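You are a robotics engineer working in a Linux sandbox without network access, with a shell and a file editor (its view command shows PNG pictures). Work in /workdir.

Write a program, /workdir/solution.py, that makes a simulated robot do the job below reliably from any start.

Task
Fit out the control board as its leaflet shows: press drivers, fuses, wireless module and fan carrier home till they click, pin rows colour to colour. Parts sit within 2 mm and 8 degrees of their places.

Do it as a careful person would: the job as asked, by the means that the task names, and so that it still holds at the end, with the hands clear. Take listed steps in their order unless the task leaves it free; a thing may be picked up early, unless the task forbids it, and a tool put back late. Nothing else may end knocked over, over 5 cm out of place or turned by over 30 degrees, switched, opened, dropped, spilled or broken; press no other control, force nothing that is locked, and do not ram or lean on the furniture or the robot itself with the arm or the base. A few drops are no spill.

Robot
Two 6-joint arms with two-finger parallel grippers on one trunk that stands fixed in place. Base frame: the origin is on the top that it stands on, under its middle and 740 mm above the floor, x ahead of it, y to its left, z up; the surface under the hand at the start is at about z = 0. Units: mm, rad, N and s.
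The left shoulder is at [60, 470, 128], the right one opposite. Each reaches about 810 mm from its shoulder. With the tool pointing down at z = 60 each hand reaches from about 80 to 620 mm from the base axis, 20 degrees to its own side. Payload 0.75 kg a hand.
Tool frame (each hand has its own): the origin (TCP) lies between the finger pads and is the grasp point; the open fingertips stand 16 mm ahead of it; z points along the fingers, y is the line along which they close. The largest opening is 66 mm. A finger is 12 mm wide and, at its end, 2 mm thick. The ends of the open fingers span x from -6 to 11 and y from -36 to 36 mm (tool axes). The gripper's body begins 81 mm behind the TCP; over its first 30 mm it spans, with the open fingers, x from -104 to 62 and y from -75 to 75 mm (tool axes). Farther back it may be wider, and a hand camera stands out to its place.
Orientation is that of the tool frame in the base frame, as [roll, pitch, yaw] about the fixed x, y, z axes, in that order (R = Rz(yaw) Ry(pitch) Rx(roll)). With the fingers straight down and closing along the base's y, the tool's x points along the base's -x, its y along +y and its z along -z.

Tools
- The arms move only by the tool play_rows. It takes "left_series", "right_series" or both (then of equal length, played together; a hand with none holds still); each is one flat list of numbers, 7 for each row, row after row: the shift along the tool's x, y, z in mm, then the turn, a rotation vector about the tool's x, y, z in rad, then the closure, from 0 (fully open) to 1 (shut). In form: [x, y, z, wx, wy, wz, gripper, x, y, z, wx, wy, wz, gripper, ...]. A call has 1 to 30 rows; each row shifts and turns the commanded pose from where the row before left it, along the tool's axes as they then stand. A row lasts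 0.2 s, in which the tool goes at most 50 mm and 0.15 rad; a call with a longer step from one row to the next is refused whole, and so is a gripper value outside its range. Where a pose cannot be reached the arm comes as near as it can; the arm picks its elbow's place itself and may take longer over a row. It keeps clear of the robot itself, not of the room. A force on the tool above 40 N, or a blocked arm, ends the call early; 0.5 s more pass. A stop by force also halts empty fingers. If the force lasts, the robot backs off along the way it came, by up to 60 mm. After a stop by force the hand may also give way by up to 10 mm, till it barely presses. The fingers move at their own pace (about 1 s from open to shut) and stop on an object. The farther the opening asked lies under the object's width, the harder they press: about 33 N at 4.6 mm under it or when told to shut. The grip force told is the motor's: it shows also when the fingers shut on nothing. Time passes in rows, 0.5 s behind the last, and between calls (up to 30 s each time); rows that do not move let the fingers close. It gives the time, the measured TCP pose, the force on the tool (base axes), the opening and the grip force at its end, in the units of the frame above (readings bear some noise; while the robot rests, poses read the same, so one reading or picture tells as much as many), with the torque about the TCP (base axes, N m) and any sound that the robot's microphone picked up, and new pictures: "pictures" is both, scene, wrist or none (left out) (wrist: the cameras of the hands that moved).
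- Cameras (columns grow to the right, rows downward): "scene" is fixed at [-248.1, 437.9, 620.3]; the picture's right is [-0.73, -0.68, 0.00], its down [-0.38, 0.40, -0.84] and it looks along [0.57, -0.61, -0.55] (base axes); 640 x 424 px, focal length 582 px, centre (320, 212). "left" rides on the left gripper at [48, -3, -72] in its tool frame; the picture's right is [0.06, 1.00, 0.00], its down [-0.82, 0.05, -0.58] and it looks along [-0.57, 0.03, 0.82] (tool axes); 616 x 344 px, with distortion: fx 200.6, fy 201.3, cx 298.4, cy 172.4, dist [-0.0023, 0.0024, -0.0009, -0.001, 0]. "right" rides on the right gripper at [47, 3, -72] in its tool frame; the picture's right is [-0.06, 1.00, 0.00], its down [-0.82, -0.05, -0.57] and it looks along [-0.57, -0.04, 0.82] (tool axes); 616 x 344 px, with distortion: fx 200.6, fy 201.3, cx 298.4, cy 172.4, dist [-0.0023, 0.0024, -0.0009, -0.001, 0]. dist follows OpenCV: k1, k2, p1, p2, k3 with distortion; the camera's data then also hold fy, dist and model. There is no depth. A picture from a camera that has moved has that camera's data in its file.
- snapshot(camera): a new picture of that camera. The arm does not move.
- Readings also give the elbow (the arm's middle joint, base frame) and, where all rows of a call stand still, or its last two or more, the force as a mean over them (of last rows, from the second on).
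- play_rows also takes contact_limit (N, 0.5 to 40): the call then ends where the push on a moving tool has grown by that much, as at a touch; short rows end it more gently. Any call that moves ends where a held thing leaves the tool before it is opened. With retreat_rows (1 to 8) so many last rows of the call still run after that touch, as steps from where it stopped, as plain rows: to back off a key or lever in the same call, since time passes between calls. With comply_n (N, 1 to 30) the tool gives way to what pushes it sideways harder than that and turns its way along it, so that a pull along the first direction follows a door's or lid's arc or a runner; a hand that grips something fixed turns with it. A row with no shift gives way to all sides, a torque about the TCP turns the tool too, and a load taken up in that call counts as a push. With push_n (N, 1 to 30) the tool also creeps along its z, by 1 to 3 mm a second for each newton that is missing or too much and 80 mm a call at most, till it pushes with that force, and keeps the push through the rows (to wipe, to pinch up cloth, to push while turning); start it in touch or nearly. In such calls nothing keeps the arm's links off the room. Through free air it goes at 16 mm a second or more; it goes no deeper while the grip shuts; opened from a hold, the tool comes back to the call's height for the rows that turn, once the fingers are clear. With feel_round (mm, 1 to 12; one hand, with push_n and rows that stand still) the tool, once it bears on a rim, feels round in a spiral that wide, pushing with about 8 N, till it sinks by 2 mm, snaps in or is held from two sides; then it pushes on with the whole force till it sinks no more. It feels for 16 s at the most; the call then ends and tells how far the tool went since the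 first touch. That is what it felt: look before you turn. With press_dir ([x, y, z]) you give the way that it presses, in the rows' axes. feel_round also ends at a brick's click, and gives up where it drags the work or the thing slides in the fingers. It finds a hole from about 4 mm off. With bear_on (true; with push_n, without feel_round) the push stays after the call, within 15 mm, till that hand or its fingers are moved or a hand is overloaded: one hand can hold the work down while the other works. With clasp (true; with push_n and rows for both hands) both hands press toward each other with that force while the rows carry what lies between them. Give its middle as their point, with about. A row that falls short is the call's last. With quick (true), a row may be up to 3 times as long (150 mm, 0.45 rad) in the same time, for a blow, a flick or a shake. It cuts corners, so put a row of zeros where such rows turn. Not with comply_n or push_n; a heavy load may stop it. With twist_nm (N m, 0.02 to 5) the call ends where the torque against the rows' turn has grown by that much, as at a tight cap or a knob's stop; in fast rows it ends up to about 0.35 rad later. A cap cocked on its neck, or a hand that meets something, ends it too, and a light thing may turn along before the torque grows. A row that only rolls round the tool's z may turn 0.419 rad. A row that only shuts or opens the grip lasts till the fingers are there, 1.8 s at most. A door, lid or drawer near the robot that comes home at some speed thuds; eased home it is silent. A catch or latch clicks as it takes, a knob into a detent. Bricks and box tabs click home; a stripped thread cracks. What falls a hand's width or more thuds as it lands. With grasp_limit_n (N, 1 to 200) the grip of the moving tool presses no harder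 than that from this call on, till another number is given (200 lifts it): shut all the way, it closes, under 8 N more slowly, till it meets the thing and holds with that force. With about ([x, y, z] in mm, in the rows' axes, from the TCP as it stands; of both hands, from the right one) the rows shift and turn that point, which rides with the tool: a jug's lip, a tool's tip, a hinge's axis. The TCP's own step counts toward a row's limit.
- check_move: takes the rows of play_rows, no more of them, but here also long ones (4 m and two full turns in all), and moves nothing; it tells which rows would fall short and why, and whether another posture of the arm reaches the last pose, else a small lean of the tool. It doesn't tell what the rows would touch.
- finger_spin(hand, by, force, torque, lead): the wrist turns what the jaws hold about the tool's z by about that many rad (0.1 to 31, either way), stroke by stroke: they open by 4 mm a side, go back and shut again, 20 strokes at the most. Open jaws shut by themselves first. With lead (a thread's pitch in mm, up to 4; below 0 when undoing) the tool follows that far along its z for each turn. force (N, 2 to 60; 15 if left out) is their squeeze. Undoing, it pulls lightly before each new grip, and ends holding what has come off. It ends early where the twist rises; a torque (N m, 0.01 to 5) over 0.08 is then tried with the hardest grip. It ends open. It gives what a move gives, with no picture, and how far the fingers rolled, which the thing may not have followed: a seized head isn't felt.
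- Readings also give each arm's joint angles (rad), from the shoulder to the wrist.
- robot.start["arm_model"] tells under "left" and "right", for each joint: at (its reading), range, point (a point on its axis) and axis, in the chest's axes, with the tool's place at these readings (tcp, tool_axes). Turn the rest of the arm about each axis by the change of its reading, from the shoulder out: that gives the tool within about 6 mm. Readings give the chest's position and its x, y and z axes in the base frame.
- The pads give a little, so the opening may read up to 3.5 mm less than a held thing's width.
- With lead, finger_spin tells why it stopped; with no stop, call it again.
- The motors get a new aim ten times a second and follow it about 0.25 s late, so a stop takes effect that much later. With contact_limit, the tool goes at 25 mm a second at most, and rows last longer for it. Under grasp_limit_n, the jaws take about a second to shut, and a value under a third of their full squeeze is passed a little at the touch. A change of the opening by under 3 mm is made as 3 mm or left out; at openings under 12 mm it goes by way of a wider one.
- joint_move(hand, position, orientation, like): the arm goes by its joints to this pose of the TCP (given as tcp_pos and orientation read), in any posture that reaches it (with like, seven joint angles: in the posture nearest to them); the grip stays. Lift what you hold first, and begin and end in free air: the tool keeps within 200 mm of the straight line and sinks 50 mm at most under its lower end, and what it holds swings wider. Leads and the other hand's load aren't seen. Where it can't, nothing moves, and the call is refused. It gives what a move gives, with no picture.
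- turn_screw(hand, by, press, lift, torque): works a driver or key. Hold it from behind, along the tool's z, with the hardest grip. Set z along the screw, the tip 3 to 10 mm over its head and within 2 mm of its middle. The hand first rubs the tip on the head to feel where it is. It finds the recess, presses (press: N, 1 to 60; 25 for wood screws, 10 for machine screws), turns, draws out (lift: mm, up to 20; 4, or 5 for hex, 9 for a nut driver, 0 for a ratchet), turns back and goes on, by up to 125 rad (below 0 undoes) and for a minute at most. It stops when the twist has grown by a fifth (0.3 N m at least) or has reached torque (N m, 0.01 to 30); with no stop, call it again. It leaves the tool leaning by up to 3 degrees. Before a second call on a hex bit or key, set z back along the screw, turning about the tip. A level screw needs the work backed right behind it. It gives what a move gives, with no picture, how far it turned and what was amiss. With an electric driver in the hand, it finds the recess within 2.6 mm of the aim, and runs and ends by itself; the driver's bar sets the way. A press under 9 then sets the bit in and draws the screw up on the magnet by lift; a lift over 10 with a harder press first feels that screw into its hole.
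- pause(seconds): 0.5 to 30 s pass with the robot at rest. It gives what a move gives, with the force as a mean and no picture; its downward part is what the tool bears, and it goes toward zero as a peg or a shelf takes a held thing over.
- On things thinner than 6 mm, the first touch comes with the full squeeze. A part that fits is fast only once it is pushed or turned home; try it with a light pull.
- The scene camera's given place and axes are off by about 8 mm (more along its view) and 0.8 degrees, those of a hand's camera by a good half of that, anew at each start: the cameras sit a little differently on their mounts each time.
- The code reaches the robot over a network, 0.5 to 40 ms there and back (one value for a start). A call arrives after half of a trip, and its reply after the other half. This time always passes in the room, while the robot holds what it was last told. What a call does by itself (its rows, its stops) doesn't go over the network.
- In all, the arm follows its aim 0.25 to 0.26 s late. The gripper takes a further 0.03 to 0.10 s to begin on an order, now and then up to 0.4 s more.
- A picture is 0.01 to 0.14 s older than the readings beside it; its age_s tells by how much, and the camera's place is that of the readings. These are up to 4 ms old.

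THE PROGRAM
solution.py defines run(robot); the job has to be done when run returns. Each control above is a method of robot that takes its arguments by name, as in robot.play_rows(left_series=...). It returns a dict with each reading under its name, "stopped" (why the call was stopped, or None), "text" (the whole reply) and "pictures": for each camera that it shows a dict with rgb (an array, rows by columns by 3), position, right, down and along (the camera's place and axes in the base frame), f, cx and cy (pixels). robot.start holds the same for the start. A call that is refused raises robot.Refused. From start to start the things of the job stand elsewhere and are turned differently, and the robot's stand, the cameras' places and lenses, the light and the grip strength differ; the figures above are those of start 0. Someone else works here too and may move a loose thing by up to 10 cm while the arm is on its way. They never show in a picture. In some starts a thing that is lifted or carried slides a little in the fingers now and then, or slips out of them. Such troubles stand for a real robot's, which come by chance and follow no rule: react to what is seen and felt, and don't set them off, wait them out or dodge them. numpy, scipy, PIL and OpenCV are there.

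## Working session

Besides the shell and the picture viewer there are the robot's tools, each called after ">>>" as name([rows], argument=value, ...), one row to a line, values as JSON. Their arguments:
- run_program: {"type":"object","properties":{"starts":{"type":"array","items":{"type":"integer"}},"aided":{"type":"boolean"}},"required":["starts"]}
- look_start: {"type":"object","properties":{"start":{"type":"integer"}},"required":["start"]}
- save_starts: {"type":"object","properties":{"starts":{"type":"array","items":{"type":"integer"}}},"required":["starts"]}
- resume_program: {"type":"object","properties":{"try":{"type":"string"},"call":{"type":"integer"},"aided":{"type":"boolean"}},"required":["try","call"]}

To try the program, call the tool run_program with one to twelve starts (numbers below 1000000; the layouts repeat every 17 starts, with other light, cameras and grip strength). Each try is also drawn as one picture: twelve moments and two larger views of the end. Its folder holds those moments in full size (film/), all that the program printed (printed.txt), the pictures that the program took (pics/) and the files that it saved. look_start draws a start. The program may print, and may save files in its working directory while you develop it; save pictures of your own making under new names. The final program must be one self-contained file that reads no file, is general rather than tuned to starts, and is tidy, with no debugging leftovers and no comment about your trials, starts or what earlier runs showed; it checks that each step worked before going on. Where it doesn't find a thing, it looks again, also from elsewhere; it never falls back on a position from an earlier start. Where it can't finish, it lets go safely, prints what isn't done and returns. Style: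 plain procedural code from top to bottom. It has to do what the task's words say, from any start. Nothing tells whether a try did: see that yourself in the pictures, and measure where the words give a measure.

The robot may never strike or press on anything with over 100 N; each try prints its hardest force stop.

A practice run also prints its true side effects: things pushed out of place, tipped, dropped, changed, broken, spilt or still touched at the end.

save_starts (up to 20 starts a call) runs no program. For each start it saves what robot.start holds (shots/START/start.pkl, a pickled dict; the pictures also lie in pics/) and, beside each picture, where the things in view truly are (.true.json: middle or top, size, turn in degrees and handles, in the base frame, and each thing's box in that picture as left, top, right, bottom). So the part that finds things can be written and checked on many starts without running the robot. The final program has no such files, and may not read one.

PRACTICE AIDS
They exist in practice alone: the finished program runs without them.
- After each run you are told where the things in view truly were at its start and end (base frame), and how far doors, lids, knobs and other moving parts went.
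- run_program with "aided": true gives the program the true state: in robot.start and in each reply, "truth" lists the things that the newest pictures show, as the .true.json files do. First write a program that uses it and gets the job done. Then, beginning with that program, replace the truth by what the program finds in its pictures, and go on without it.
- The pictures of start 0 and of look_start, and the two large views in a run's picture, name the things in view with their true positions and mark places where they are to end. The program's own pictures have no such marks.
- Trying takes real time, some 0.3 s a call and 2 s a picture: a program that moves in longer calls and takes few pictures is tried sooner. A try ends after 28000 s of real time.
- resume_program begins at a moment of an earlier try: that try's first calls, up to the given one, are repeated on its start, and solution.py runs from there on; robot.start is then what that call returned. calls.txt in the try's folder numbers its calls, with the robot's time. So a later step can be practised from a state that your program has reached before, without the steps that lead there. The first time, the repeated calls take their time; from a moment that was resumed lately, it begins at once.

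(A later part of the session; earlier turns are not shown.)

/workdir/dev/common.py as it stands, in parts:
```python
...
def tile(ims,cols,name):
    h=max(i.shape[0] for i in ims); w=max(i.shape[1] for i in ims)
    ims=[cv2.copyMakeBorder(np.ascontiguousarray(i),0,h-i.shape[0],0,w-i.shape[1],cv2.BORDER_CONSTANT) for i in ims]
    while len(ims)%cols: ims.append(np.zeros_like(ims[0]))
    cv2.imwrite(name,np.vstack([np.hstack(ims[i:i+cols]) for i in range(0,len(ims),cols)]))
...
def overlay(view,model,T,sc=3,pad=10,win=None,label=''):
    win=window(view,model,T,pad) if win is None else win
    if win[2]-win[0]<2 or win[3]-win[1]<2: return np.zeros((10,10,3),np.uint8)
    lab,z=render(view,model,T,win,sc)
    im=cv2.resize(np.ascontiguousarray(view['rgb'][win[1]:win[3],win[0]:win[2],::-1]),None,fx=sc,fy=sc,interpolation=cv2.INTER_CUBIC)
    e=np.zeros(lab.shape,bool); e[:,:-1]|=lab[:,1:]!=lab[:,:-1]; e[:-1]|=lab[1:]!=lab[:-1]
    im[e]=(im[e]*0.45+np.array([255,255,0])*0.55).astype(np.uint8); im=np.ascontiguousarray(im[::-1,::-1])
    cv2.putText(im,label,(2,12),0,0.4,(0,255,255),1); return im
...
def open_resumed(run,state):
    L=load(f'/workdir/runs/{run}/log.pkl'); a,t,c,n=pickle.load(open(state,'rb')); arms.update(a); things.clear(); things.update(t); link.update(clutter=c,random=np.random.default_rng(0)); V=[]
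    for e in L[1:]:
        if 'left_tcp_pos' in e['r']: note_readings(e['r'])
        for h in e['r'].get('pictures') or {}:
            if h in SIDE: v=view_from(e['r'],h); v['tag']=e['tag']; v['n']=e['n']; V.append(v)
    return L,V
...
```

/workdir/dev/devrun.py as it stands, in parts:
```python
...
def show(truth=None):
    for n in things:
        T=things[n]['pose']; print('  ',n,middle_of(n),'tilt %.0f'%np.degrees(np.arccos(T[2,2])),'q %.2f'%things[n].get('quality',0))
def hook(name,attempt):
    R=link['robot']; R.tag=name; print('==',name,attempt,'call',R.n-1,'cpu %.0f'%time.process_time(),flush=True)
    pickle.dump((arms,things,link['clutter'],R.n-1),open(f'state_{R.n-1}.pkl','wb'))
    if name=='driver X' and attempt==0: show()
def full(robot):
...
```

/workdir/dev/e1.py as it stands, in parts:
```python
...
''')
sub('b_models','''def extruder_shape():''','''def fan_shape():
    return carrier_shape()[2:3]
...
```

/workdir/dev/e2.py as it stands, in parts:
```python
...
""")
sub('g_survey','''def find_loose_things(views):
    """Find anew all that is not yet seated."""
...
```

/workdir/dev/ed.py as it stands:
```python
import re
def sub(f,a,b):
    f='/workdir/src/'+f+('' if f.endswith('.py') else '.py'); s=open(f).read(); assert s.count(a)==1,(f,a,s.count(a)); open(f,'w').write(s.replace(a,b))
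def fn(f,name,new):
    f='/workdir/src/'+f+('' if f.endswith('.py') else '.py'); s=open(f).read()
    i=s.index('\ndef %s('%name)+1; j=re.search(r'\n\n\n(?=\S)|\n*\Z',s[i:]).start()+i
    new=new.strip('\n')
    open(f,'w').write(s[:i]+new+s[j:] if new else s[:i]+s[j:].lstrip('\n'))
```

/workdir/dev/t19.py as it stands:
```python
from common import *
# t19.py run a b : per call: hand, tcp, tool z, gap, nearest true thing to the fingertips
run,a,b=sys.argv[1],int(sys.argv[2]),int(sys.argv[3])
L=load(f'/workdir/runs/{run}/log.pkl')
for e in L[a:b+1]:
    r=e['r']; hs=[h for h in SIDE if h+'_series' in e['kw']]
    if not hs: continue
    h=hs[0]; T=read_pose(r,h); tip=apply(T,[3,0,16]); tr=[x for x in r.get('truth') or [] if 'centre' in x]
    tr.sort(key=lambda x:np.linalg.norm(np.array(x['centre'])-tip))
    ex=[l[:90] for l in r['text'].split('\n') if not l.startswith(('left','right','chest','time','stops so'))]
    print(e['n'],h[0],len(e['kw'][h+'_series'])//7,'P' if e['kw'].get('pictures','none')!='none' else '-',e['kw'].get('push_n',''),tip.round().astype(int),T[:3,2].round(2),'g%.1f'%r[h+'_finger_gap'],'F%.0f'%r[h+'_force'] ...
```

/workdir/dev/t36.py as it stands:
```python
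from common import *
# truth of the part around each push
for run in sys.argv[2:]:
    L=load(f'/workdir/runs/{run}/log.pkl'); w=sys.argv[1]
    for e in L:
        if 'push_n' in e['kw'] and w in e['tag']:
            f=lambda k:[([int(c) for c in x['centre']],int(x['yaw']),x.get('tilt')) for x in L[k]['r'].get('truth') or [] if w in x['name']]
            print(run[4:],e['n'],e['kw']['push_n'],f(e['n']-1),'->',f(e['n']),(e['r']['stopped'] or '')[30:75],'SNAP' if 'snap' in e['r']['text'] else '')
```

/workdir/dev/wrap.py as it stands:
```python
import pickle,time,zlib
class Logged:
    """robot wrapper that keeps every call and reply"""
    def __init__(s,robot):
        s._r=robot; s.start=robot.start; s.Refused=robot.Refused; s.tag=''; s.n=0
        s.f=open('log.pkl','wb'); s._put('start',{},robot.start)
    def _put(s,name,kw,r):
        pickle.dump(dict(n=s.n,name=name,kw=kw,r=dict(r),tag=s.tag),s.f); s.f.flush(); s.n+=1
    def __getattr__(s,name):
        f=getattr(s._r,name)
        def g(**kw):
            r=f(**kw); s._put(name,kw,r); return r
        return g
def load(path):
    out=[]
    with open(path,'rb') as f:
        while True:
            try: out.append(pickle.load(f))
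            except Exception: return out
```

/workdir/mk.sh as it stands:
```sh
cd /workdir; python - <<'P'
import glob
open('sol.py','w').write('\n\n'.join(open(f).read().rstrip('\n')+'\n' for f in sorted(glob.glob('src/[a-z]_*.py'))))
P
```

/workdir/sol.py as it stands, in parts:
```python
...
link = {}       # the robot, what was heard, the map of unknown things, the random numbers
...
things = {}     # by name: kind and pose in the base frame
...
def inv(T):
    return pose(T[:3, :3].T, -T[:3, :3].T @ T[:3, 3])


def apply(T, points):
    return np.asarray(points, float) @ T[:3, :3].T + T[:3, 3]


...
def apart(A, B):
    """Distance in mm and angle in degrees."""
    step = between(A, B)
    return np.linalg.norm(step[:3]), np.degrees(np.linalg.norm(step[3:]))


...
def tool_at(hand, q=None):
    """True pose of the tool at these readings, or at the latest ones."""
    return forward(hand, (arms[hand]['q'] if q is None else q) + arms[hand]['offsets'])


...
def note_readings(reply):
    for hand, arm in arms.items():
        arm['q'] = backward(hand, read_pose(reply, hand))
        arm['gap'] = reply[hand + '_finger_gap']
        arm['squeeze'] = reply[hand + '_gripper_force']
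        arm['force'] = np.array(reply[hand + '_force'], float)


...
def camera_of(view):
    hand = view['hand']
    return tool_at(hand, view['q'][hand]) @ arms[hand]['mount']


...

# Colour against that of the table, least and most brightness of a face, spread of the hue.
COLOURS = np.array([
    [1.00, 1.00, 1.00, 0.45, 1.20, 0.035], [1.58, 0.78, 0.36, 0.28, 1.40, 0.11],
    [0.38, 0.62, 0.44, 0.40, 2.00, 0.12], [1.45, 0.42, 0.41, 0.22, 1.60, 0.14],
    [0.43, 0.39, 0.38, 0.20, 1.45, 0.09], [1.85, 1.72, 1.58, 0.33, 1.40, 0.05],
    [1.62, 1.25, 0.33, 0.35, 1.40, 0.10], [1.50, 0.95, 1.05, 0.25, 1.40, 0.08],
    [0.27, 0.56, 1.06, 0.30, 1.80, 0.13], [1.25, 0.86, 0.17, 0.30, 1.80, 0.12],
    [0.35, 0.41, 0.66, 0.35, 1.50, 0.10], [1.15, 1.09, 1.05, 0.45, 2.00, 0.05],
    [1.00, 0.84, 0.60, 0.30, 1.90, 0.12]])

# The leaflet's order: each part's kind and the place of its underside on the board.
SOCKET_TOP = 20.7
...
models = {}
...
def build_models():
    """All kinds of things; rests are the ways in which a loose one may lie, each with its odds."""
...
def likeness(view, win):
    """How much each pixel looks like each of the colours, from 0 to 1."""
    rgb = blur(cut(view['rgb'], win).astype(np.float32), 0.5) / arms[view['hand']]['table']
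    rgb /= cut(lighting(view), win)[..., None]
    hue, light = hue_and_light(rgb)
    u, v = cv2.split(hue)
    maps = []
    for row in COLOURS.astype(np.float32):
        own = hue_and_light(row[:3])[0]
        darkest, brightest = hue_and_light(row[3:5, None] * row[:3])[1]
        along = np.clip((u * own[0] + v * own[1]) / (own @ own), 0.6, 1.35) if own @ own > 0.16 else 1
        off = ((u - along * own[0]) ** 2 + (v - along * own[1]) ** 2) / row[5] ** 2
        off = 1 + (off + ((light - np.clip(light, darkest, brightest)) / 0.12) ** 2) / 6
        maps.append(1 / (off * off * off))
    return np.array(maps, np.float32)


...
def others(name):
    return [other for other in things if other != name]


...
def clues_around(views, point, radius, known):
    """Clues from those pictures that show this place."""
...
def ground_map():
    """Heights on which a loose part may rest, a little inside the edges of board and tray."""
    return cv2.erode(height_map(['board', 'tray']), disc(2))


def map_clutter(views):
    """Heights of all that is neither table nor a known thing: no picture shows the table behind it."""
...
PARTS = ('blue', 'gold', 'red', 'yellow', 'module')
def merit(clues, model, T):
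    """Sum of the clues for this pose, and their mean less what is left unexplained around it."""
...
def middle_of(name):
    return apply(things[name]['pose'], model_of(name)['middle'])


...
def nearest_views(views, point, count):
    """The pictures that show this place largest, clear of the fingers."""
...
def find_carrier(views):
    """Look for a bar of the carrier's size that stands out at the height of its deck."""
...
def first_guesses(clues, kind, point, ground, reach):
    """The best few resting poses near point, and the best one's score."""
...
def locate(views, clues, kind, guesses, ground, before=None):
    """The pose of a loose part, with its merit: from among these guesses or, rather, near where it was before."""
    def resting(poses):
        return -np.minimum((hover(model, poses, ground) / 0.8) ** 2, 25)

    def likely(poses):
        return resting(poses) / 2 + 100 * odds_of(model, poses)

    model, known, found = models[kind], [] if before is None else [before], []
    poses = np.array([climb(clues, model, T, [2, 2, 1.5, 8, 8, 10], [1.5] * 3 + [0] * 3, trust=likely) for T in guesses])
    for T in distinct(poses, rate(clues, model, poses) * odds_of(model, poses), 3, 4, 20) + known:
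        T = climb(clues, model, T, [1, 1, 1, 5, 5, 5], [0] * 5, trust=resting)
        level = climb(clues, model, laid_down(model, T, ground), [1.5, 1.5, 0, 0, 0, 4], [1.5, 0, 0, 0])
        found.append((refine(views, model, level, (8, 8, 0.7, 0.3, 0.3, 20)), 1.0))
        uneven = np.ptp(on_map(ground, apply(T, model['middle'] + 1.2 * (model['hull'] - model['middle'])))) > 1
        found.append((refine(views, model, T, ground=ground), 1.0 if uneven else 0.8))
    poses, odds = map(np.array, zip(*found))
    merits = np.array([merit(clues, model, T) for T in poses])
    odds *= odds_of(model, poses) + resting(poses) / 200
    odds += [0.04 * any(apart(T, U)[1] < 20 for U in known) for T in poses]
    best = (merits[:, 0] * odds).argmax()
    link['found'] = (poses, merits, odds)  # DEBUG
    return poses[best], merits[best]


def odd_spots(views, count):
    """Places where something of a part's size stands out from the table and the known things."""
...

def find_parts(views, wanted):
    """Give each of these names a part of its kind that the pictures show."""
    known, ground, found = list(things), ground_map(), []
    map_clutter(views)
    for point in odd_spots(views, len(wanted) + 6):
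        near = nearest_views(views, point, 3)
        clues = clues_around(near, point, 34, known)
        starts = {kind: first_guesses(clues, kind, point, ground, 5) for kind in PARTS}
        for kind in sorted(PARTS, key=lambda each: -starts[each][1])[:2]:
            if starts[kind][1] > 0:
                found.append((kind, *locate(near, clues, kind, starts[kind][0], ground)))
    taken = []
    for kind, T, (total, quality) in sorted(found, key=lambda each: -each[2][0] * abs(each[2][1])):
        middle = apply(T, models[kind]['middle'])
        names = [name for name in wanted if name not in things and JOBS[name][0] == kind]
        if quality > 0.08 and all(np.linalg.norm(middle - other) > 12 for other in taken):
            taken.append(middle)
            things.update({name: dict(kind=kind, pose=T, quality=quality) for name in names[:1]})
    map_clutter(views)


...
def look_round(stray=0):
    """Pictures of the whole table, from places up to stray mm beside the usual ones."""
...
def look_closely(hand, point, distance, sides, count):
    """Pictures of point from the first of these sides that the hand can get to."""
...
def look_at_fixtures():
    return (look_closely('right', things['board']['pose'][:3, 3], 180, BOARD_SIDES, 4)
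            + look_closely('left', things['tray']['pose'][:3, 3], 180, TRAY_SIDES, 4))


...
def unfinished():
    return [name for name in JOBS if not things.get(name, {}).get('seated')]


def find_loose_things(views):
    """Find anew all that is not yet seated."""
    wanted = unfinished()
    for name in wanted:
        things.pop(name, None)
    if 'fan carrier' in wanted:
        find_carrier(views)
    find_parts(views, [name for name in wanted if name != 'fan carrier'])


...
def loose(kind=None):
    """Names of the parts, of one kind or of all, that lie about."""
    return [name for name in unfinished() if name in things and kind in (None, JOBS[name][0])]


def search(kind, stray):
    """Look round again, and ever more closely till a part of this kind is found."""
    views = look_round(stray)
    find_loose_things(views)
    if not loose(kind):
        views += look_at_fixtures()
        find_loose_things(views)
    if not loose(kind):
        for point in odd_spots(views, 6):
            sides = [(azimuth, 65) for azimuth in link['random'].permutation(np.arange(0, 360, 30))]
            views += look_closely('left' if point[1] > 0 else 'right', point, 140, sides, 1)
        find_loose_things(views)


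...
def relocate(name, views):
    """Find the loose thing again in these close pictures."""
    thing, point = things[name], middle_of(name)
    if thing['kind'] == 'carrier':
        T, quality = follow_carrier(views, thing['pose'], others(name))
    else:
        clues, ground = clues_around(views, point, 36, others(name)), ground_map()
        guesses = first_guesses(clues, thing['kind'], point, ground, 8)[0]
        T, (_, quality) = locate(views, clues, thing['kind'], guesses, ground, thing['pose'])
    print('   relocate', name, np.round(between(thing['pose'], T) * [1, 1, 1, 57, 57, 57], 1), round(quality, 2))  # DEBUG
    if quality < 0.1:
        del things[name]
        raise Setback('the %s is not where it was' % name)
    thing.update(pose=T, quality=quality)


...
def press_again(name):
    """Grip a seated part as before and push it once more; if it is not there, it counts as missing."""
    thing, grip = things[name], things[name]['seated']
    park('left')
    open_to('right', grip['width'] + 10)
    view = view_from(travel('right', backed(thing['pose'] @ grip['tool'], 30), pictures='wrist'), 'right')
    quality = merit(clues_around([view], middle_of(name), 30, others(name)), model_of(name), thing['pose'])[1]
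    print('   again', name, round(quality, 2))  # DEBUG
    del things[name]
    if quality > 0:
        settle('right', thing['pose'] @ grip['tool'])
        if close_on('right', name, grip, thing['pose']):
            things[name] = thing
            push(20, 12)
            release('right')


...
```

```bash
cd /workdir; grep -n "== driver Z 0" -A22 runs/025_start22/dev.txt | cut -c1-150; cd dev; python t19.py 025_start22 753 772 | cut -c1-190
```

```text
486:== driver Z 0 call 752 cpu 176
487-   grip right seat 0 0.0 5 [ 0.  0. -1.] [ 299. -173.   47.]
488-   relocate 20 A fuse [-1.2  0.3  0.4 -0.1 -0.  15.6] 0.17
489-   grip right seat 0 0.6 5 [-0.  0. -1.] [ 299. -173.   47.]
490-   relocate 20 A fuse [-3.4 -5.   2.9 58.3 83.3 83.4] 0.21
491-   grip right move 2 3.8 5 [-0.  0. -1.] [ 295. -173.   44.]
492-   relocate 20 A fuse [ -0.7   0.    1.3  23.2   0.1 177.5] 0.21
493-   at [-0.17 -0.72 -0.53  0.    0.    0.  ] [0.4 0.5 1.7]
494-   gap right 13.9 18.5 33.2 [-0.8 -3.4  3.8]
495-   HEARD ['heard: pop']
496-   set down right [189.   3.  10.] [ 0.  0. -1.]
497-   relocate 20 A fuse [-2.5  7.   0.9 -1.  -1.  89.5] 0.07
498-driver Z: the 20 A fuse is not where it was
499-== driver Z 1 call 772 cpu 180
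500-   again driver X 0.26
501-   gap right 9.2 11.2 32.9 [1.7 1.2 7.4]
502-   push 20 [] [ 0.  -3.4 23.4] 9.2
503-   STOPPED right stopped in row 1 (right hand): the force on the tool changed by as much as was asked; the commanded pose now lies on the row's li
504-   eased [-3.  -6.5 -7.4]
505-== driver Z 1 call 780 cpu 180
506-   again driver Y 0.31
507-   gap right 9.2 11.2 32.7 [2.6 5.8 8.6]
508-   push 20 [] [-2.2 -1.4 23.9] 9.2
753 r 10 P  [ 288 -206   84] [ 0.12  0.29 -0.95] g40.2 F0 [('gold motor driver', [299, -177, 26], -92, 0)]
754 r 14 P  [ 300 -181   96] [-0.02 -0.02 -1.  ] g15.3 F-3 [('gold motor driver', [299, -177, 26], -92, 0)]
755 r 3 P  [ 302 -178   58] [-0.02 -0.02 -1.  ] g15.3 F5 [('gold motor driver', [299, -177, 26], -92, 0)]
756 r 4 P  [ 297 -178   54] [-0.02 -0.03 -1.  ] g28.1 F-2 [('gold motor driver', [299, -177, 26], -92, 0)]
757 r 3 -  [ 298 -181   51] [-0.02 -0.03 -1.  ] g28.1 F-1 [('gold motor driver', [299, -177, 26], -92, 0)]
758 r 6 -  [ 297 -181   28] [-0.02 -0.02 -1.  ] g28.1 F4 [('gold motor driver', [299, -177, 26], -92, 0)]
759 r 1 -  [ 297 -181   27] [-0.02 -0.02 -1.  ] g28.1 F2 [('gold motor driver', [299, -177, 26], -92, 0)]
760 r 1 -  [ 297 -180   27] [-0.02 -0.02 -1.  ] g28.1 F-1 [('gold motor driver', [299, -177, 26], -92, 0)]
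761 r 1 -  [ 297 -179   28] [-0.02 -0.02 -1.  ] g28.1 F-1 [('gold motor driver', [299, -177, 26], -92, 0)]
762 r 1 -  [ 297 -179   28] [-0.02 -0.02 -1.  ] g28.1 F2 [('gold motor driver', [299, -177, 26], -92, 0)]
763 r 1 -  [ 300 -182   28] [-0.02 -0.02 -1.  ] g13.9 F4 [('gold motor driver', [299, -177, 26], -87, 1)]
764 r 6 -  [ 299 -183   70] [-0.03 -0.03 -1.  ] g9.2 F-7 [('gold motor driver', [300, -177, 68], -65, 3)] heard: pop
765 r 7 -  [194  -6  43] [-0.   -0.03 -1.  ] g9.2 F-1 [('gold motor driver', [194, 1, 41], -62, 4)]
766 r 7 -  [194  -5  14] [ 0.   -0.02 -1.  ] g9.2 F19 [('gold motor driver', [194, 2, 12], -60, 3)]
767 r 1 -  [194  -5  14] [ 0.   -0.01 -1.  ] g9.2 F20 [('gold motor driver', [194, 3, 12], -60, 3)]
768 r 1 -  [195  -4  14] [ 0.   -0.01 -1.  ] g9.2 F21 [('gold motor driver', [195, 3, 12], -60, 2)]
769 r 1 -  [193  -7   2] [-0.01 -0.02 -1.  ] g18.2 F5 [('gold motor driver', [195, 1, 12], -61, 0)]
770 r 6 P  [194 -10  29] [-0.   -0.04 -1.  ] g18.2 F-7 [('gold motor driver', [196, -1, 12], -60, 0)]
771 r 30 -  [ 204 -315  235] [-0.02 -0.01 -1.  ] g18.2 F6 [('fan carrier', [290, -353, 24], 30, 0)]
772 r 5 -  [ 194 -335  183] [-0.01 -0.01 -1.  ] g18.2 F5 [('fan carrier', [290, -353, 24], 30, 0)]
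```

```bash
cd /workdir/dev; python - <<'EOF'
from ed import *
sub('h_work',"    if quality > 0:\n        settle","    if quality > -0.4:\n        settle")
EOF
cd ..; sh mk.sh; sed -i "s/if name=='driver X' and attempt==0: show()/if name=='driver X' and attempt==0 and not link['doubtful']: show()/" dev/devrun.py
```

```text
(no output)
```

>>> resume_program(try="024_start22", call=202, aided=true)

```text
start 22: the program ran to its end; ended at 1017 s after 162 calls; force stops 0; side effects: none; picture: runs/026_start22/film.png
truly, at the start (base frame, mm): blue motor driver middle [350.0, -179.0, 7.0], turned -157.0 degrees; blue motor driver middle [173.0, 37.0, 7.0], turned -46.0 degrees; blue motor driver middle [234.0, -213.0, 11.0], turned 134.0 degrees; gold motor driver middle [350.0, -24.0, 7.0], turned 121.0 degrees; red fuse middle [397.0, -123.0, 3.0], turned -89.0 degrees; yellow fuse middle [154.0, -166.0, 3.0], turned 91.0 degrees; wireless module middle [392.0, 210.0, 7.0], turned -77.0 degrees; fan carrier middle [290.0, -353.0, 24.0], turned 30.0 degrees; board leaflet middle [546.0, -166.0, 133.0], turned -84.0 degrees; spare gear middle [281.0, 284.0, 25.0], turned -90.0 degrees; cover nut middle [281.0, 428.0, 97.0], turned -90.0 degrees
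truly, at the end (base frame, mm): blue motor driver middle [299.0, -75.0, 26.0], turned -90.0 degrees; blue motor driver middle [300.0, -109.0, 26.0], turned -90.0 degrees; blue motor driver middle [307.0, -208.0, 23.0], turned 81.0 degrees; gold motor driver middle [299.0, -177.0, 26.0], turned -90.0 degrees; red fuse middle [397.0, -123.0, 3.0], turned -89.0 degrees; yellow fuse middle [154.0, -166.0, 3.0], turned 91.0 degrees; wireless module middle [392.0, 210.0, 7.0], turned -77.0 degrees; fan carrier middle [290.0, -353.0, 24.0], turned 30.0 degrees; cover nut middle [281.0, 428.0, 97.0], turned -90.0 degrees; extruder cover middle [281.0, 474.0, 85.0], turned -90.0 degrees; spare gear middle [281.0, 284.0, 25.0], turned -90.0 degrees; stripped gear middle [281.0, 463.0, 68.0], turned -84.0 degrees; board leaflet middle [546.0, -166.0, 133.0], turned -84.0 degrees; extruder leaflet middle [585.0, 474.0, 133.0], turned -90.0 degrees
```

```bash
cd /workdir; grep -E "^==|again|HEARD|^[a-z0-9]|^\[" runs/026_start22/dev.txt | cut -c1-150; cat dev/check.py | head -30; cd dev; python check.py 026
```

```text
== 10 A fuse 0 call 0 cpu 7
   again driver X -0.05
== 10 A fuse 0 call 11 cpu 7
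   again driver Y -0.06
== 10 A fuse 0 call 20 cpu 7
   again driver Z -0.83
== driver Z 0 call 21 cpu 7
   again driver E -0.09
== driver Z 0 call 32 cpu 7
driver Z: the driver Z is not where it was
== driver Z 1 call 49 cpu 18
driver Z: the driver Z is not where it was
== driver Z 2 call 65 cpu 28
driver Z: the driver Z is not where it was
== driver Z 3 call 81 cpu 41
driver Z: the driver Z is not where it was
== driver Z 4 call 97 cpu 50
driver Z: the driver Z is not where it was
== driver Z 5 call 113 cpu 60
driver Z: the driver Z is not where it was
== driver Z 6 call 129 cpu 71
driver Z: the driver Z is not where it was
== driver Z 7 call 145 cpu 85
driver Z: the driver Z is not where it was
['driver Z', '10 A fuse', '20 A fuse', 'wireless module', 'fan carrier']
from common import *
import glob,re
for d in sorted(glob.glob(f'/workdir/runs/{sys.argv[1]}_start*'),key=lambda p:int(p.split('start')[-1])):
    L=load(d+'/log.pkl'); seat={}
    for e in L:
        for x in e['r'].get('truth') or []:
            if 'centre' in x and 'driver' in x['name'] and 24<x['centre'][2]<29 and x['centre'][1]<-20 and x.get('tilt',0)<30 and e['tag'] in('wireless module','fan carrier'):
                seat[round(x['centre'][1]/6)]=(x['name'][0],int(x['centre'][1]),int(x['centre'][2]),int(x['yaw']),x.get('tilt'))
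    txt=open(d+('/dev.txt' if os.path.exists(d+'/dev.txt') else '/printed.txt')).read().split('\n')
    ev=[l for l in txt if l and not l.startswith((' ','==','cpu'))]
    cnt=lambda w:sum(w in l for l in txt)
    print(d.split('/')[-1],len(L),sorted(set(seat.values()),key=lambda s:-s[1]),'over',cnt(' over '),'p25',cnt('push 25'),'setdown',cnt('set down'),'thud',cnt('thud'),ev,[l.split()[-1] for l in txt if 'nuts' in l])
026_start22 163 [] over 0 p25 0 setdown 0 thud 0 ['driver Z: the driver Z is not where it was', 'driver Z: the driver Z is not where it was', 'driver Z: the driver Z is not where it was', 'driver Z: the driver Z is not where it was', 'driver Z: the driver Z is not where it was', 'driver Z: the driver Z is not where it was', 'driver Z: the driver Z is not where it was', 'driver Z: the driver Z is not where it was', "['driver Z', '10 A fuse', '20 A fuse', 'wireless module', 'fan carrier']"] []
```

```bash
cd /workdir; grep -E "grip |relocate" runs/026_start22/dev.txt | cut -c1-150; cd dev; cat > t49.py <<'EOF'
from common import *
build_models()
run='026_start22'
L,V=open_resumed(run,f'/workdir/runs/{run}/state_49.pkl')
views=[v for v in V if 49<v['n']<=62][:10]; print([v['n'] for v in views])
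wanted=unfinished()
for n in wanted: things.pop(n,None)
find_carrier(views); known=list(things); ground=ground_map(); map_clutter(views); ims=[]
for point in odd_spots(views,10):
    near=nearest_views(views,point,3); clues=clues_around(near,point,34,known)
    starts={k:first_guesses(clues,k,point,ground,5) for k in PARTS}; out=[]
    for k in sorted(PARTS,key=lambda e:-starts[e][1])[:2]:
        if starts[k][1]>0:
            T,m=locate(near,clues,k,starts[k][0],ground); out.append((k,apply(T,models[k]['middle']).round(),m))
            if k=='blue': ims+=[overlay(v,models[k],inv(camera_of(v))@T,4,14,label=str(point[:2].round())) for v in near]
    print(point,out)
tile(ims,6,'/workdir/v/a.png')
EOF
python t49.py
```

```text
   grip right pass 0 2.0 5 [-0.  0. -1.] [ 311. -204.   37.]
   relocate driver Z [-1.5 -0.3  1.2  0.1 -0.7  0.5] 0.06
   grip right pass 0 2.0 5 [-0.  0. -1.] [ 311. -205.   37.]
   relocate driver Z [-0.8 -0.5  0.6  0.  -0.7  0.4] 0.07
   grip right pass 0 2.0 5 [-0.  0. -1.] [ 310. -205.   37.]
   relocate driver Z [-0.5 -0.4  0.1 -0.   0.1  0.4] 0.07
   grip right pass 0 2.0 5 [-0.  0. -1.] [ 310. -205.   36.]
   relocate driver Z [-0.5 -0.   0.1  0.1  0.5  0.2] 0.07
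   grip right pass 0 2.0 5 [-0.  0. -1.] [ 310. -206.   37.]
   relocate driver Z [-0.3 -0.6 -0.2  0.1 -0.7  0.4] 0.07
   grip right pass 0 2.0 5 [ 0. -0. -1.] [ 310. -206.   36.]
   relocate driver Z [-0.6 -0.1 -0.5  0.1 -0.5  0.2] 0.08
   grip right pass 0 2.0 5 [-0.  0. -1.] [ 310. -206.   36.]
   relocate driver Z [-0.3  0.3 -0.3  0.2 -1.3  0.6] 0.08
   grip right pass 0 2.0 5 [-0.  0. -1.] [ 310. -206.   36.]
   relocate driver Z [-0.5 -0.1 -0.   0.  -0.2  0.4] 0.06
[50, 51, 52, 53, 54, 56, 57, 58, 59, 61]
   fan 0.52 3724
   carrier [ 295. -352.] 0.78 0.45
   fan 0.46 3697
   carrier [ 296. -356.] 0.49 0.41
   fan -0.58 2798
   carrier [ 193. -412.] 0.43 -1.16
   fan -0.27 560
   carrier [ 446. -483.] 0.31 -0.54
   fan -0.82 2447
   carrier [239. 331.] 0.29 -1.65
[ 396. -122.    9.] [('red', array([ 399., -121.,    2.]), array([595.31,   0.66]))]
[ 162. -164.    9.] [('yellow', array([ 155., -166.,    2.]), array([260.55,   0.29]))]
[ 310. -212.   20.] [('blue', array([ 311., -205.,   24.]), array([315.16,   0.15])), ('red', array([ 310., -205.,   26.]), array([42.06, -0.06]))]
[398. 216.   9.] [('module', array([391., 213.,   8.]), array([237.59,   0.2 ]))]
[ 236. -190.    9.] []
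[382. 210.   9.] [('module', array([390., 212.,   7.]), array([217.45,   0.19]))]
[240. -62.   9.] []
[ 284. -232.    9.] []
[ 322. -190.    9.] []
[282. -16.   9.] []
```

View /workdir/v/a.png

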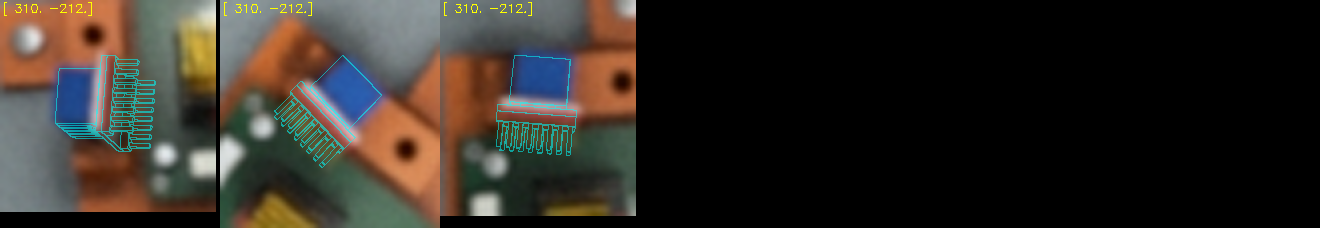

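```bash
cd /workdir; grep -H "relocate" runs/01[6-9]*/printed.txt runs/02[0-5]*/printed.txt runs/02[0-5]*/dev.txt 2>/dev/null | awk '{q=$NF; if (q<0.2) print}' | sed 's#runs/##; s#/[a-z]*.txt##; s/  */ /g' | sort -t' ' -k1,1 | awk '{print $NF, $0}' | sort -g | cut -d' ' -f2- | cut -c1-130; grep -h relocate runs/01[6-9]*/printed.txt runs/02[0-5]*/*.txt | wc -l; grep -hE " q 0\.(0[1-9]|1[0-9])" runs/02[0-4]*/*.txt
```

```text
020_start4: relocate driver Y [-23.2 -1.9 -9.5 -75.6 54.3 -72.6] -0.78
021_start13: relocate 20 A fuse [ 10.7 -2.5 1.7 -129. -24.8 103.3] -0.64
024_start19: relocate wireless module [ 11.3 6.6 6.7 -25.3 -72.6 -27.4] -0.6
018_start6: relocate driver Y [-0.2 -4. -1. -5. 5. 94.2] -0.16
025_start22: relocate 20 A fuse [ 9.4 -0.2 2.8 -37. 6.4 60.3] -0.07
025_start22: relocate driver Z [ 8.1 8.7 4.3 38.5 -96.8 33.6] -0.01
020_start2: relocate driver X [ 47.3 4.1 -31.5 -85.9 -85.2 29.6] 0.0
025_start22: relocate driver Y [-1.7 -0.6 0.4 0.4 2.7 69.1] 0.04
025_start22: relocate 20 A fuse [-2.5 7. 0.9 -1. -1. 89.5] 0.07
024_start22: relocate driver Z [ 0.2 0.2 0. 1.6 -1.3 0.7] 0.1
025_start22: relocate driver Y [ -4.3 0.4 11.8 127.7 2.7 121.1] 0.1
024_start22: relocate driver Z [ 0.1 0.1 -0.3 0.4 -0.8 1. ] 0.12
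025_start22: relocate driver Y [ -0.9 -1.8 -0.2 -5.5 -11.5 -175.8] 0.13
018_start3: relocate wireless module [ -7.8 -4.6 5.3 -3.2 -12.3 8.1] 0.15
025_start22: relocate driver Y [ 0.5 0.1 -0.7 -6.2 0.8 -0.6] 0.15
018_start3: relocate 20 A fuse [-3.3 1.3 -1.7 12.4 24.6 2.4] 0.16
020_start9: relocate wireless module [ 3.1 1.3 0.4 0.1 -0.1 1.1] 0.16
025_start22: relocate driver Y [ -0.8 0.8 1.5 0.4 0.1 -174.2] 0.16
025_start22: relocate driver Y [ -1.1 1.6 -0.1 1. -3.9 179. ] 0.16
024_start22: relocate driver Z [-0.2 -0.1 1. -0. -1.3 -0.1] 0.17
025_start22: relocate 20 A fuse [-1.2 0.3 0.4 -0.1 -0. 15.6] 0.17
020_start9: relocate wireless module [-17.4 -1. -0.1 0. -0.2 178.3] 0.18
025_start22: relocate driver Y [ 0.7 1.6 0.8 -0.4 -0. 172.6] 0.18
837
   20 A fuse [243.05 152.03   2.63] tilt 90 q 0.17
   20 A fuse [ 155.13 -165.44    2.76] tilt 90 q 0.09
```

```bash
cd /workdir/dev; python - <<'EOF'
from ed import *
sub('h_work',"""    if quality < 0.1:
        del things[name]""","""    if quality < (0.1 if (np.array(apart(thing['pose'], T)) > [4, 15]).any() else -0.1):
        del things[name]""")
sub('h_work','''    """Find the loose thing again in these close pictures."""''','''    """Find the loose thing again in these close pictures; in its old pose a weaker match will do."""''')
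sub('e_find','def find_parts(views, wanted):\n    """Give each of these names a part of its kind that the pictures show."""','def find_parts(views, wanted, least):\n    """Give each of these names a part of its kind that matches the pictures at least this well."""')
sub('e_find','if quality > 0.08 and','if quality > least and')
sub('g_survey','def find_loose_things(views):','def find_loose_things(views, least=0.08):')
sub('g_survey',"if name != 'fan carrier'])","if name != 'fan carrier'], least)")
fn('g_survey','search','''def search(kind, stray):
    """Look round again, and ever more closely till a part of this kind is found; straying far, always closely."""
    views = look_round(stray)
    find_loose_things(views)
    if not loose(kind) or stray > 50:
        views += look_at_fixtures()
        find_loose_things(views)
    if not loose(kind) or stray > 50:
        for point in odd_spots(views, 6):
            sides = [(azimuth, 65) for azimuth in link['random'].permutation(np.arange(0, 360, 30))]
            views += look_closely('left' if point[1] > 0 else 'right', point, 140, sides, 1)
        find_loose_things(views, -0.05)
''')
EOF
cd ..; sh mk.sh
```

```text
(no output)
```

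>>> resume_program(try="024_start22", call=202, aided=true)

```text
start 22: the program ran to its end; ended at 1037 s after 267 calls; force stops 0; side effects: none; picture: runs/027_start22/film.png
truly, at the start (base frame, mm): blue motor driver middle [350.0, -179.0, 7.0], turned -157.0 degrees; blue motor driver middle [173.0, 37.0, 7.0], turned -46.0 degrees; blue motor driver middle [234.0, -213.0, 11.0], turned 134.0 degrees; gold motor driver middle [350.0, -24.0, 7.0], turned 121.0 degrees; red fuse middle [397.0, -123.0, 3.0], turned -89.0 degrees; yellow fuse middle [154.0, -166.0, 3.0], turned 91.0 degrees; wireless module middle [392.0, 210.0, 7.0], turned -77.0 degrees; fan carrier middle [290.0, -353.0, 24.0], turned 30.0 degrees; board leaflet middle [546.0, -166.0, 133.0], turned -84.0 degrees; spare gear middle [281.0, 284.0, 25.0], turned -90.0 degrees; cover nut middle [281.0, 428.0, 97.0], turned -90.0 degrees
truly, at the end (base frame, mm): blue motor driver middle [299.0, -75.0, 26.0], turned -90.0 degrees; blue motor driver middle [300.0, -110.0, 26.0], turned -90.0 degrees; red fuse middle [254.0, -74.0, 23.0], turned 90.0 degrees; yellow fuse middle [254.0, -110.0, 23.0], turned 90.0 degrees; wireless module middle [255.0, -173.0, 21.0], turned -90.0 degrees; fan carrier middle [299.0, -126.0, 32.0], turned 90.0 degrees; cover nut middle [281.0, 428.0, 97.0], turned -90.0 degrees; extruder cover middle [281.0, 474.0, 85.0], turned -90.0 degrees; spare gear middle [281.0, 284.0, 25.0], turned -90.0 degrees; stripped gear middle [281.0, 463.0, 68.0], turned -84.0 degrees; board leaflet middle [546.0, -166.0, 133.0], turned -84.0 degrees; extruder leaflet middle [585.0, 474.0, 133.0], turned -90.0 degrees
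```

```bash
cd /workdir; grep -E "^==|again|HEARD|^[a-z0-9]|^\[|over|push" runs/027_start22/dev.txt | cut -c1-120;  cd dev; python check.py 027
```

```text
== 10 A fuse 0 call 0 cpu 7
   again driver X -0.05
   push 20 [] [-4.  -8.6 24.4] 9.2
== 10 A fuse 0 call 11 cpu 8
   again driver Y -0.06
   push 20 [] [-1.8 -3.7 24.2] 9.2
== 10 A fuse 0 call 19 cpu 8
   again driver Z -0.85
== driver Z 0 call 20 cpu 8
   again driver E -0.08
   push 20 [] [-3.6 -4.5 26.6] 9.2
== driver Z 0 call 29 cpu 8
   over [ 1.03 -0.54  7.07 -0.52  0.11 -0.08]
   HEARD ['heard: snap']
   STOPPED right stopped in row 5 (right hand): it sank and bears again, or is held from two sides; the commanded pose i
   push 20 [': [-0.2, -0.2, -5.6]'] [-1.6 -0.5  1. ] 9.2
== 10 A fuse 0 call 94 cpu 25
   over [-0.12  0.42  7.01  0.18 -0.06  0.21]
   HEARD ['heard: snap']
   STOPPED right stopped in row 5 (right hand): it sank and bears again, or is held from two sides; the commanded pose i
   push 20 ['h: [-0.1, 0.2, -5.5]'] [-1.2 -2.   1.9] 4.1
== 20 A fuse 0 call 141 cpu 30
20 A fuse: the 20 A fuse is not where it was
== 20 A fuse 1 call 153 cpu 32
   over [-0.47 -0.58  7.54  0.06  0.17 -0.02]
   HEARD ['heard: snap']
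   STOPPED right stopped in row 5 (right hand): it sank and bears again, or is held from two sides; the commanded pose i
   push 20 [': [-0.1, -1.0, -6.2]'] [-1.3 -1.5  2.5] 4.1
== wireless module 0 call 199 cpu 43
   over [0.19 0.42 6.63 0.04 0.08 0.  ]
   HEARD ['heard: snap']
   STOPPED right stopped in row 5 (right hand): it sank and bears again, or is held from two sides; the commanded pose i
   push 20 ['ch: [0.3, 0.0, -5.3]'] [ 0.9 -1.5  1.6] 24.2
== fan carrier 0 call 241 cpu 51
   over [-0.1   0.28  9.07 -0.07 -0.01 -0.08]
   STOPPED right stopped in row 5 (right hand): it sank and bears again, or is held from two sides; the commanded pose i
   push 20 [': [-2.9, -0.6, -7.7]'] [-1.2 -1.7 -3.9] 39.1
   push 25 [] [-6.1 -7.  29.1] 39.1
   over [-0.56 -0.16  9.26  0.1  -0.24 -0.06]
   HEARD ['heard: snap']
   STOPPED right stopped in row 5 (right hand): it sank and bears again, or is held from two sides; the commanded pose i
   push 20 [': [-1.0, -0.8, -7.3]'] [-2.2 -2.7 -2.4] 39.1
[]
027_start22 268 [('b', -75, 26, -90, 1), ('b', -110, 26, -90, 3), ('b', -143, 25, -90, 0), ('g', -178, 25, -90, 0)] over 6 p25 1 setdown 4 thud 0 ['20 A fuse: the 20 A fuse is not where it was', '[]'] []
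```

```bash
cd /workdir; grep -A6 "== 20 A fuse 0" runs/027_start22/dev.txt | cut -c1-140; grep -A30 "== fan carrier 0" runs/027_start22/dev.txt | cut -c1-120; cd dev; python t36.py carrier 027_start22;  python t19.py 027_start22 142 145 | cut -c1-150
```

```text
== 20 A fuse 0 call 141 cpu 30
   grip right pass 1 1.0 5 [-0.  0. -1.] [ 155. -165.   16.]
   relocate 20 A fuse [ 0.1  0.2  0.2  1.3  0.1 -0.1] 0.6
   grip right pass 1 1.1 5 [ 0. -0. -1.] [ 155. -166.   16.]
   relocate 20 A fuse [ 0.2  0.3 -0.3 -0.8  0.1 -0.1] 0.5
   at [ 0.23  0.22 -0.23  0.    0.    0.  ] [ 1.4  1.5 11.5]
   gap right 17.8 19 32.9 [ 1.9  3.1 11.1]
== fan carrier 0 call 241 cpu 51
   grip right seat 0 0.0 5 [ 0.02 -0.03 -1.  ] [ 297. -349.   55.]
   fan 0.44 2890
   relocate fan carrier [ 0.5  0.8  1.3  0.6 -1.6 -0.2] 0.52
   grip right seat 0 0.1 5 [-0.   -0.01 -1.  ] [ 297. -350.   56.]
   fan 0.47 7028
   relocate fan carrier [ 0.1 -0.1 -0.4 -0.  -0.2 -0. ] 0.49
   at [-0.08 -0.79  0.18 -0.   -0.   -0.  ] [1.5 0.  5.1]
   gap right 39.1 39.8 33.4 [-0.7  0.6  7.9]
   load right [ 0.   0.  -0.2] [-0.2 -0.4 -0.1] own 11082 flipped +33 gap 39.1
   load right [ 0. -0. -0.] [ 0.  -0.1  0. ] own 10736 flipped +248 gap 39.1
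   over [-0.1   0.28  9.07 -0.07 -0.01 -0.08]
   STOPPED right stopped in row 5 (right hand): it sank and bears again, or is held from two sides; the commanded pose i
   push 20 [': [-2.9, -0.6, -7.7]'] [-1.2 -1.7 -3.9] 39.1
   now [-0.28 -1.97  1.08 -2.89  4.08  0.18]
   push 25 [] [-6.1 -7.  29.1] 39.1
   STOPPED right stopped in row 1 (right hand): the force on the tool changed by as much as was asked; the commanded pos
   eased [-0.9 -2.8 -0.9]
   now [-0.51 -2.52  1.27 -3.68  4.61  0.33]
   load right [ 1.1  0.4 -0.3] [-0.8  3.2  0.3] own 11036 flipped +214 gap 39.1
   load right [ 0.3 -0.  -0.3] [-0.  0.  0.] own 11500 flipped -623 gap 39.1
   over [-0.56 -0.16  9.26  0.1  -0.24 -0.06]
   HEARD ['heard: snap']
   STOPPED right stopped in row 5 (right hand): it sank and bears again, or is held from two sides; the commanded pose i
   push 20 [': [-1.0, -0.8, -7.3]'] [-2.2 -2.7 -2.4] 39.1
   now [ 0.06 -0.51  0.96 -1.69  0.85  0.03]
[]
start22 254 20 [([299, -126, 41], 90, 0)] -> [([298, -126, 33], 90, 3)]  it sank and bears again, or is held from two 
start22 255 25 [([298, -126, 33], 90, 3)] -> [([298, -126, 33], 90, 3)]  
start22 264 20 [([299, -126, 41], 90, 0)] -> [([299, -126, 32], 90, 1)]  it sank and bears again, or is held from two SNAP
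142 r 10 P  [ 155 -175   28] [-0.01  0.33 -0.94] g40.0 F6 [('yellow fuse', [154, -166, 3], 91, 90)]
143 r 14 P  [ 161 -170   65] [-0.01 -0.03 -1.  ] g29.0 F-1 [('yellow fuse', [154, -166, 3], 91, 90)]
144 r 2 P  [ 159 -170   28] [-0.01 -0.02 -1.  ] g29.0 F5 [('yellow fuse', [154, -166, 3], 91, 90)]
145 r 5 -  [ 159 -172    2] [-0.01 -0.03 -1.  ] g29.0 F5 [('yellow fuse', [154, -166, 3], 91, 90)]
```

```bash
cd /workdir; grep -A16 "== 20 A fuse 0" runs/027_start22/dev.txt | tail -10| cut -c1-140; cd dev;  python t19.py 027_start22 146 154 | cut -c1-150; python t23.py 027_start22:153 2>&1 | tail -3; cat t23.py
```

```text
   set down right [187.   0.   2.] [-0. -0. -1.]
   relocate 20 A fuse [   9.9    0.6    3.4 -108.4    1.5  141.2] -0.11
20 A fuse: the 20 A fuse is not where it was
== 20 A fuse 1 call 153 cpu 32
   fan 0.52 3743
   carrier [ 295. -352.] 0.79 0.46
   fan -0.18 2239
   carrier [ 258. -371.] 0.51 -0.36
   fan -0.74 2726
   carrier [ 391. -302.] 0.42 -1.48
146 r 1 -  [ 159 -172    0] [-0.01 -0.03 -1.  ] g28.8 F12 [('yellow fuse', [154, -166, 3], 91, 90)]
147 r 1 -  [ 158 -171    0] [-0.01 -0.02 -1.  ] g17.8 F11 [('yellow fuse', [153, -165, 3], 91, 90)]
148 r 6 -  [ 159 -171   44] [-0.01 -0.03 -1.  ] g17.8 F-8 [('yellow fuse', [154, -166, 46], 92, 90)]
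149 r 6 -  [195  -8  33] [-0.01 -0.03 -1.  ] g17.8 F-0 [('yellow fuse', [190, -3, 35], 89, 90)]
150 r 7 -  [195  -6   1] [-0.01 -0.02 -1.  ] g17.8 F10 [('yellow fuse', [190, 0, 3], 89, 90)]
151 r 1 -  [195  -6   1] [-0.01 -0.03 -1.  ] g26.7 F1 [('yellow fuse', [190, -1, 3], 89, 90)]
152 r 6 P  [195  -7  30] [-0.01 -0.04 -1.  ] g26.7 F-7 [('yellow fuse', [190, -1, 3], 89, 90)]
153 r 24 -  [ 193 -335  186] [-0.02 -0.01 -1.  ] g26.7 F3 [('fan carrier', [290, -353, 24], 30, 0)]
154 l 8 P  [214  97 138] [-0.31  0.01 -0.95] g65.8 F-4 [('yellow fuse', [190, -1, 3], 89, 90)]
    with open(path,'rb') as f:
         ~~~~^^^^^^^^^^^
FileNotFoundError: [Errno 2] No such file or directory: '/workdir/runs/027_start22/cases.pkl'
from common import *
# overlays of logged relocate results: t23.py run:n,n ...
ims=[]
for a in sys.argv[1:]:
    run,ns=a.split(':'); ns=list(map(int,ns.split(',')))
    for c,(name,views),L in each_case(run,['relocate']):
        if c['n'] not in ns: continue
        th=c['after'][1][name]; v=views[-1]; T=inv(camera_of(v))@th['pose']; m=models[th['kind']]
        p=pixels(v['K'],apply(T,m['middle'])).astype(int); win=np.clip(np.r_[p-36,p+36],0,[616,344,616,344])
        ims+=[cv2.resize(np.ascontiguousarray(cut(v['rgb'],win)[::-1,::-1,::-1]),None,fx=3,fy=3,interpolation=cv2.INTER_CUBIC),overlay(v,m,T,3,win=win,label=f"{run[9:]} {c['n']}")]
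tile(ims,6,'/workdir/v/a.png')
```

```bash
cd /workdir/dev; cat > t50.py <<'EOF'
from common import *
build_models()
run='027_start22'
L,V=open_resumed(run,f'/workdir/runs/{run}/state_141.pkl')
v=[v for v in V if v['n']==152][0]; v2=[v for v in V if v['n']==144][0]
r151=[e for e in L if e['n']==151][0]['r']; note_readings(r151)
m=models['yellow']
T0=things['20 A fuse']['pose']
r=[e for e in L if e['n']==147][0]['r']; note_readings(r); held=inv(tool_at('right'))@T0; note_readings(r151); T=tool_at('right')@held
print(T[:3,3],apply(T,m['middle']))
things['20 A fuse']['pose']=T
clues=clues_around([v],middle_of('20 A fuse'),36,others('20 A fuse'))
print(merit(clues,m,T))
ims=[overlay(v,m,inv(camera_of(v))@T,4,30)]
try: relocate('20 A fuse',[v])
except Setback as e: print(e)
poses,merits,odds=link['found']; print(merits,odds)
ims+=[overlay(v,m,inv(camera_of(v))@P,4,30) for P in poses[-2:]]
ims.append(cv2.resize(np.ascontiguousarray(v['rgb'][::-1,::-1,::-1]),None,fx=0.7,fy=0.7))
tile(ims,4,'/workdir/v/a.png')
EOF
python t50.py
```

```text
[188.1   -0.43   2.83] [191.03  -0.45   2.82]
(np.float64(-58.66740842737297), np.float64(-0.0758310241639033))
   relocate 20 A fuse [   9.6    0.1    2.5 -107.6   -0.2  140.6] -0.11
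the 20 A fuse is not where it was
[[-78.51  -0.24]
 [-55.83  -0.22]
 [-43.6   -0.19]
 [-72.56  -0.22]
 [-82.49  -0.27]
 [-43.12  -0.11]
 [-44.91  -0.06]
 [-45.28  -0.06]] [0.9  0.62 0.9  0.62 0.9  0.62 1.04 0.84]
```

View /workdir/v/a.png

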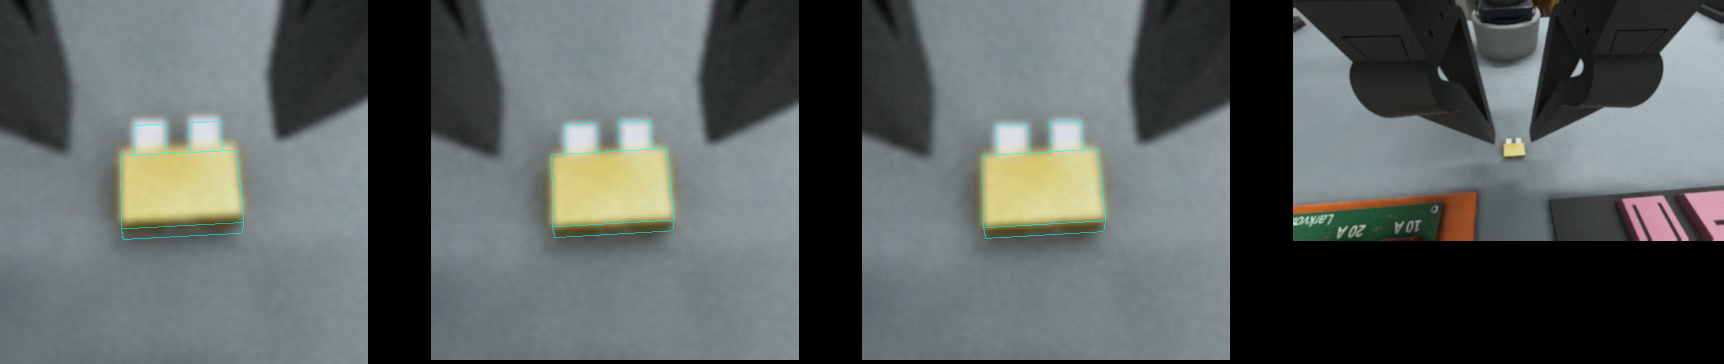

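```bash
cd /workdir/dev; python - <<'EOF'
from ed import *
sub('b_models','''# Colour against that of the table, least and most brightness of a face, spread of the hue.
''','''# Colour against that of the table, least and most brightness of a face, spread of the hue.
''')
sub('b_models','''    [1.00, 0.84, 0.60, 0.30, 1.90, 0.12]])
''','''    [1.00, 0.84, 0.60, 0.30, 1.90, 0.12]])
PALEST = {YELLOW: 0.4, GOLD: 0.5}       # share of the hue that is left under glare; 0.6 for the others
''')
sub('c_see','''    for row in COLOURS.astype(np.float32):''','''    for colour, row in enumerate(COLOURS.astype(np.float32)):''')
sub('c_see','''        along = np.clip((u * own[0] + v * own[1]) / (own @ own), 0.6, 1.35) if own @ own > 0.16 else 1
''','''        palest = np.where(light > brightest - 0.3, PALEST.get(colour, 0.6), 0.6).astype(np.float32)
        along = np.clip((u * own[0] + v * own[1]) / (own @ own), palest, 1.35) if own @ own > 0.16 else 1
''')
sub('e_find',"    best = (merits[:, 0] * odds).argmax()","    best = (merits[:, 0] * odds ** np.sign(merits[:, 0])).argmax()")
EOF
cd ..; sh mk.sh; cd dev; python t50.py; grep -n "def each_case" -A22 common.py; cat cases.py
```

```text
[188.1   -0.43   2.83] [191.03  -0.45   2.82]
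(np.float64(294.6882947019774), np.float64(0.3809016930418678))
   relocate 20 A fuse [-0.4  0.  -1.1  0.2  0.1  0.3] 0.41
[[316.94   0.42]
 [316.4    0.42]
 [315.8    0.41]
 [315.21   0.41]
 [208.65   0.26]
 [207.74   0.26]
 [315.69   0.41]
 [315.27   0.41]] [1.   0.8  1.04 0.84 1.   0.79 1.04 0.84]
45:def each_case(run,fns):
46-    L=load(f'/workdir/runs/{run}/log.pkl'); C=load(f'/workdir/runs/{run}/cases.pkl')
47-    if not models: build_models()
48-    for c in C:
49-        if c['fn'] not in fns: continue
50-        def back(a):
51-            if isinstance(a,dict) and 'VIEW' in a:
52-                k=a['VIEW']; j=k
53-                while 'left_tcp_pos' not in L[j]['r']: j-=1
54-                note_readings(L[j]['r']); v=view_from(L[k]['r'],a['hand']); v['n']=k; return v
55-            if isinstance(a,list): return [back(b) for b in a]
56-            return a
57-        arms.update(copy.deepcopy(c['arms'])); args=[back(a) for a in c['args']]
58-        arms.update(copy.deepcopy(c['arms'])); things.clear(); things.update(copy.deepcopy(c['things']))
59-        link.update(random=np.random.default_rng(0),clutter=c.get('clutter',np.zeros(MAP_SHAPE)).astype(np.float32))
60-        yield c,args,L
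61-WORD=dict(blue='blue',gold='gold',red='red',yellow='yellow',module='wireless',carrier='carrier')
62-def true_of(L,n,kind,p,near=0):
63-    for k in sorted(range(max(n-near,0),min(n+near+1,len(L))),key=lambda k:abs(k-n)):
64-        tr=[x for x in L[k]['r'].get('truth') or [] if WORD[kind] in x['name']]
65-        if tr: return min(tr,key=lambda x:np.linalg.norm(np.array(x['centre'])-p))
66-def tilt_of(T): return np.degrees(np.arccos(np.clip(T[2,2],-1,1)))
67-def yaw_of(T):
"""record the vision calls of a run (live or replayed) as cases"""
import sys; sys.path[:0]=['/workdir','/workdir/dev']
import sol,pickle,copy,numpy as np
def install(R,path):
    f=open(path,'wb'); vf=sol.view_from
    def view_from(reply,hand):
        v=vf(reply,hand); v['n']=R.n-1; return v
    sol.view_from=view_from
    def strip(a):
        if isinstance(a,dict) and 'rgb' in a: return {'VIEW':a['n'],'hand':a['hand']}
        if isinstance(a,list): return [strip(b) for b in a]
        return a
    def wrap(name):
        g=getattr(sol,name)
        def h(*a,**k):
            case=copy.deepcopy(dict(fn=name,n=R.n-1,args=[strip(b) for b in a],kw=k,arms=sol.arms,things=sol.things))
            if name in('find_loose_things',): case['clutter']=sol.link['clutter'].astype(np.uint8)
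            try: return g(*a,**k)
            finally:
                case['after']=copy.deepcopy((sol.arms,sol.things)); pickle.dump(case,f); f.flush()
        setattr(sol,name,h)
    for name in('relocate','see_load','see_board','find_loose_things','close_on'):
        if hasattr(sol,name): wrap(name)
```

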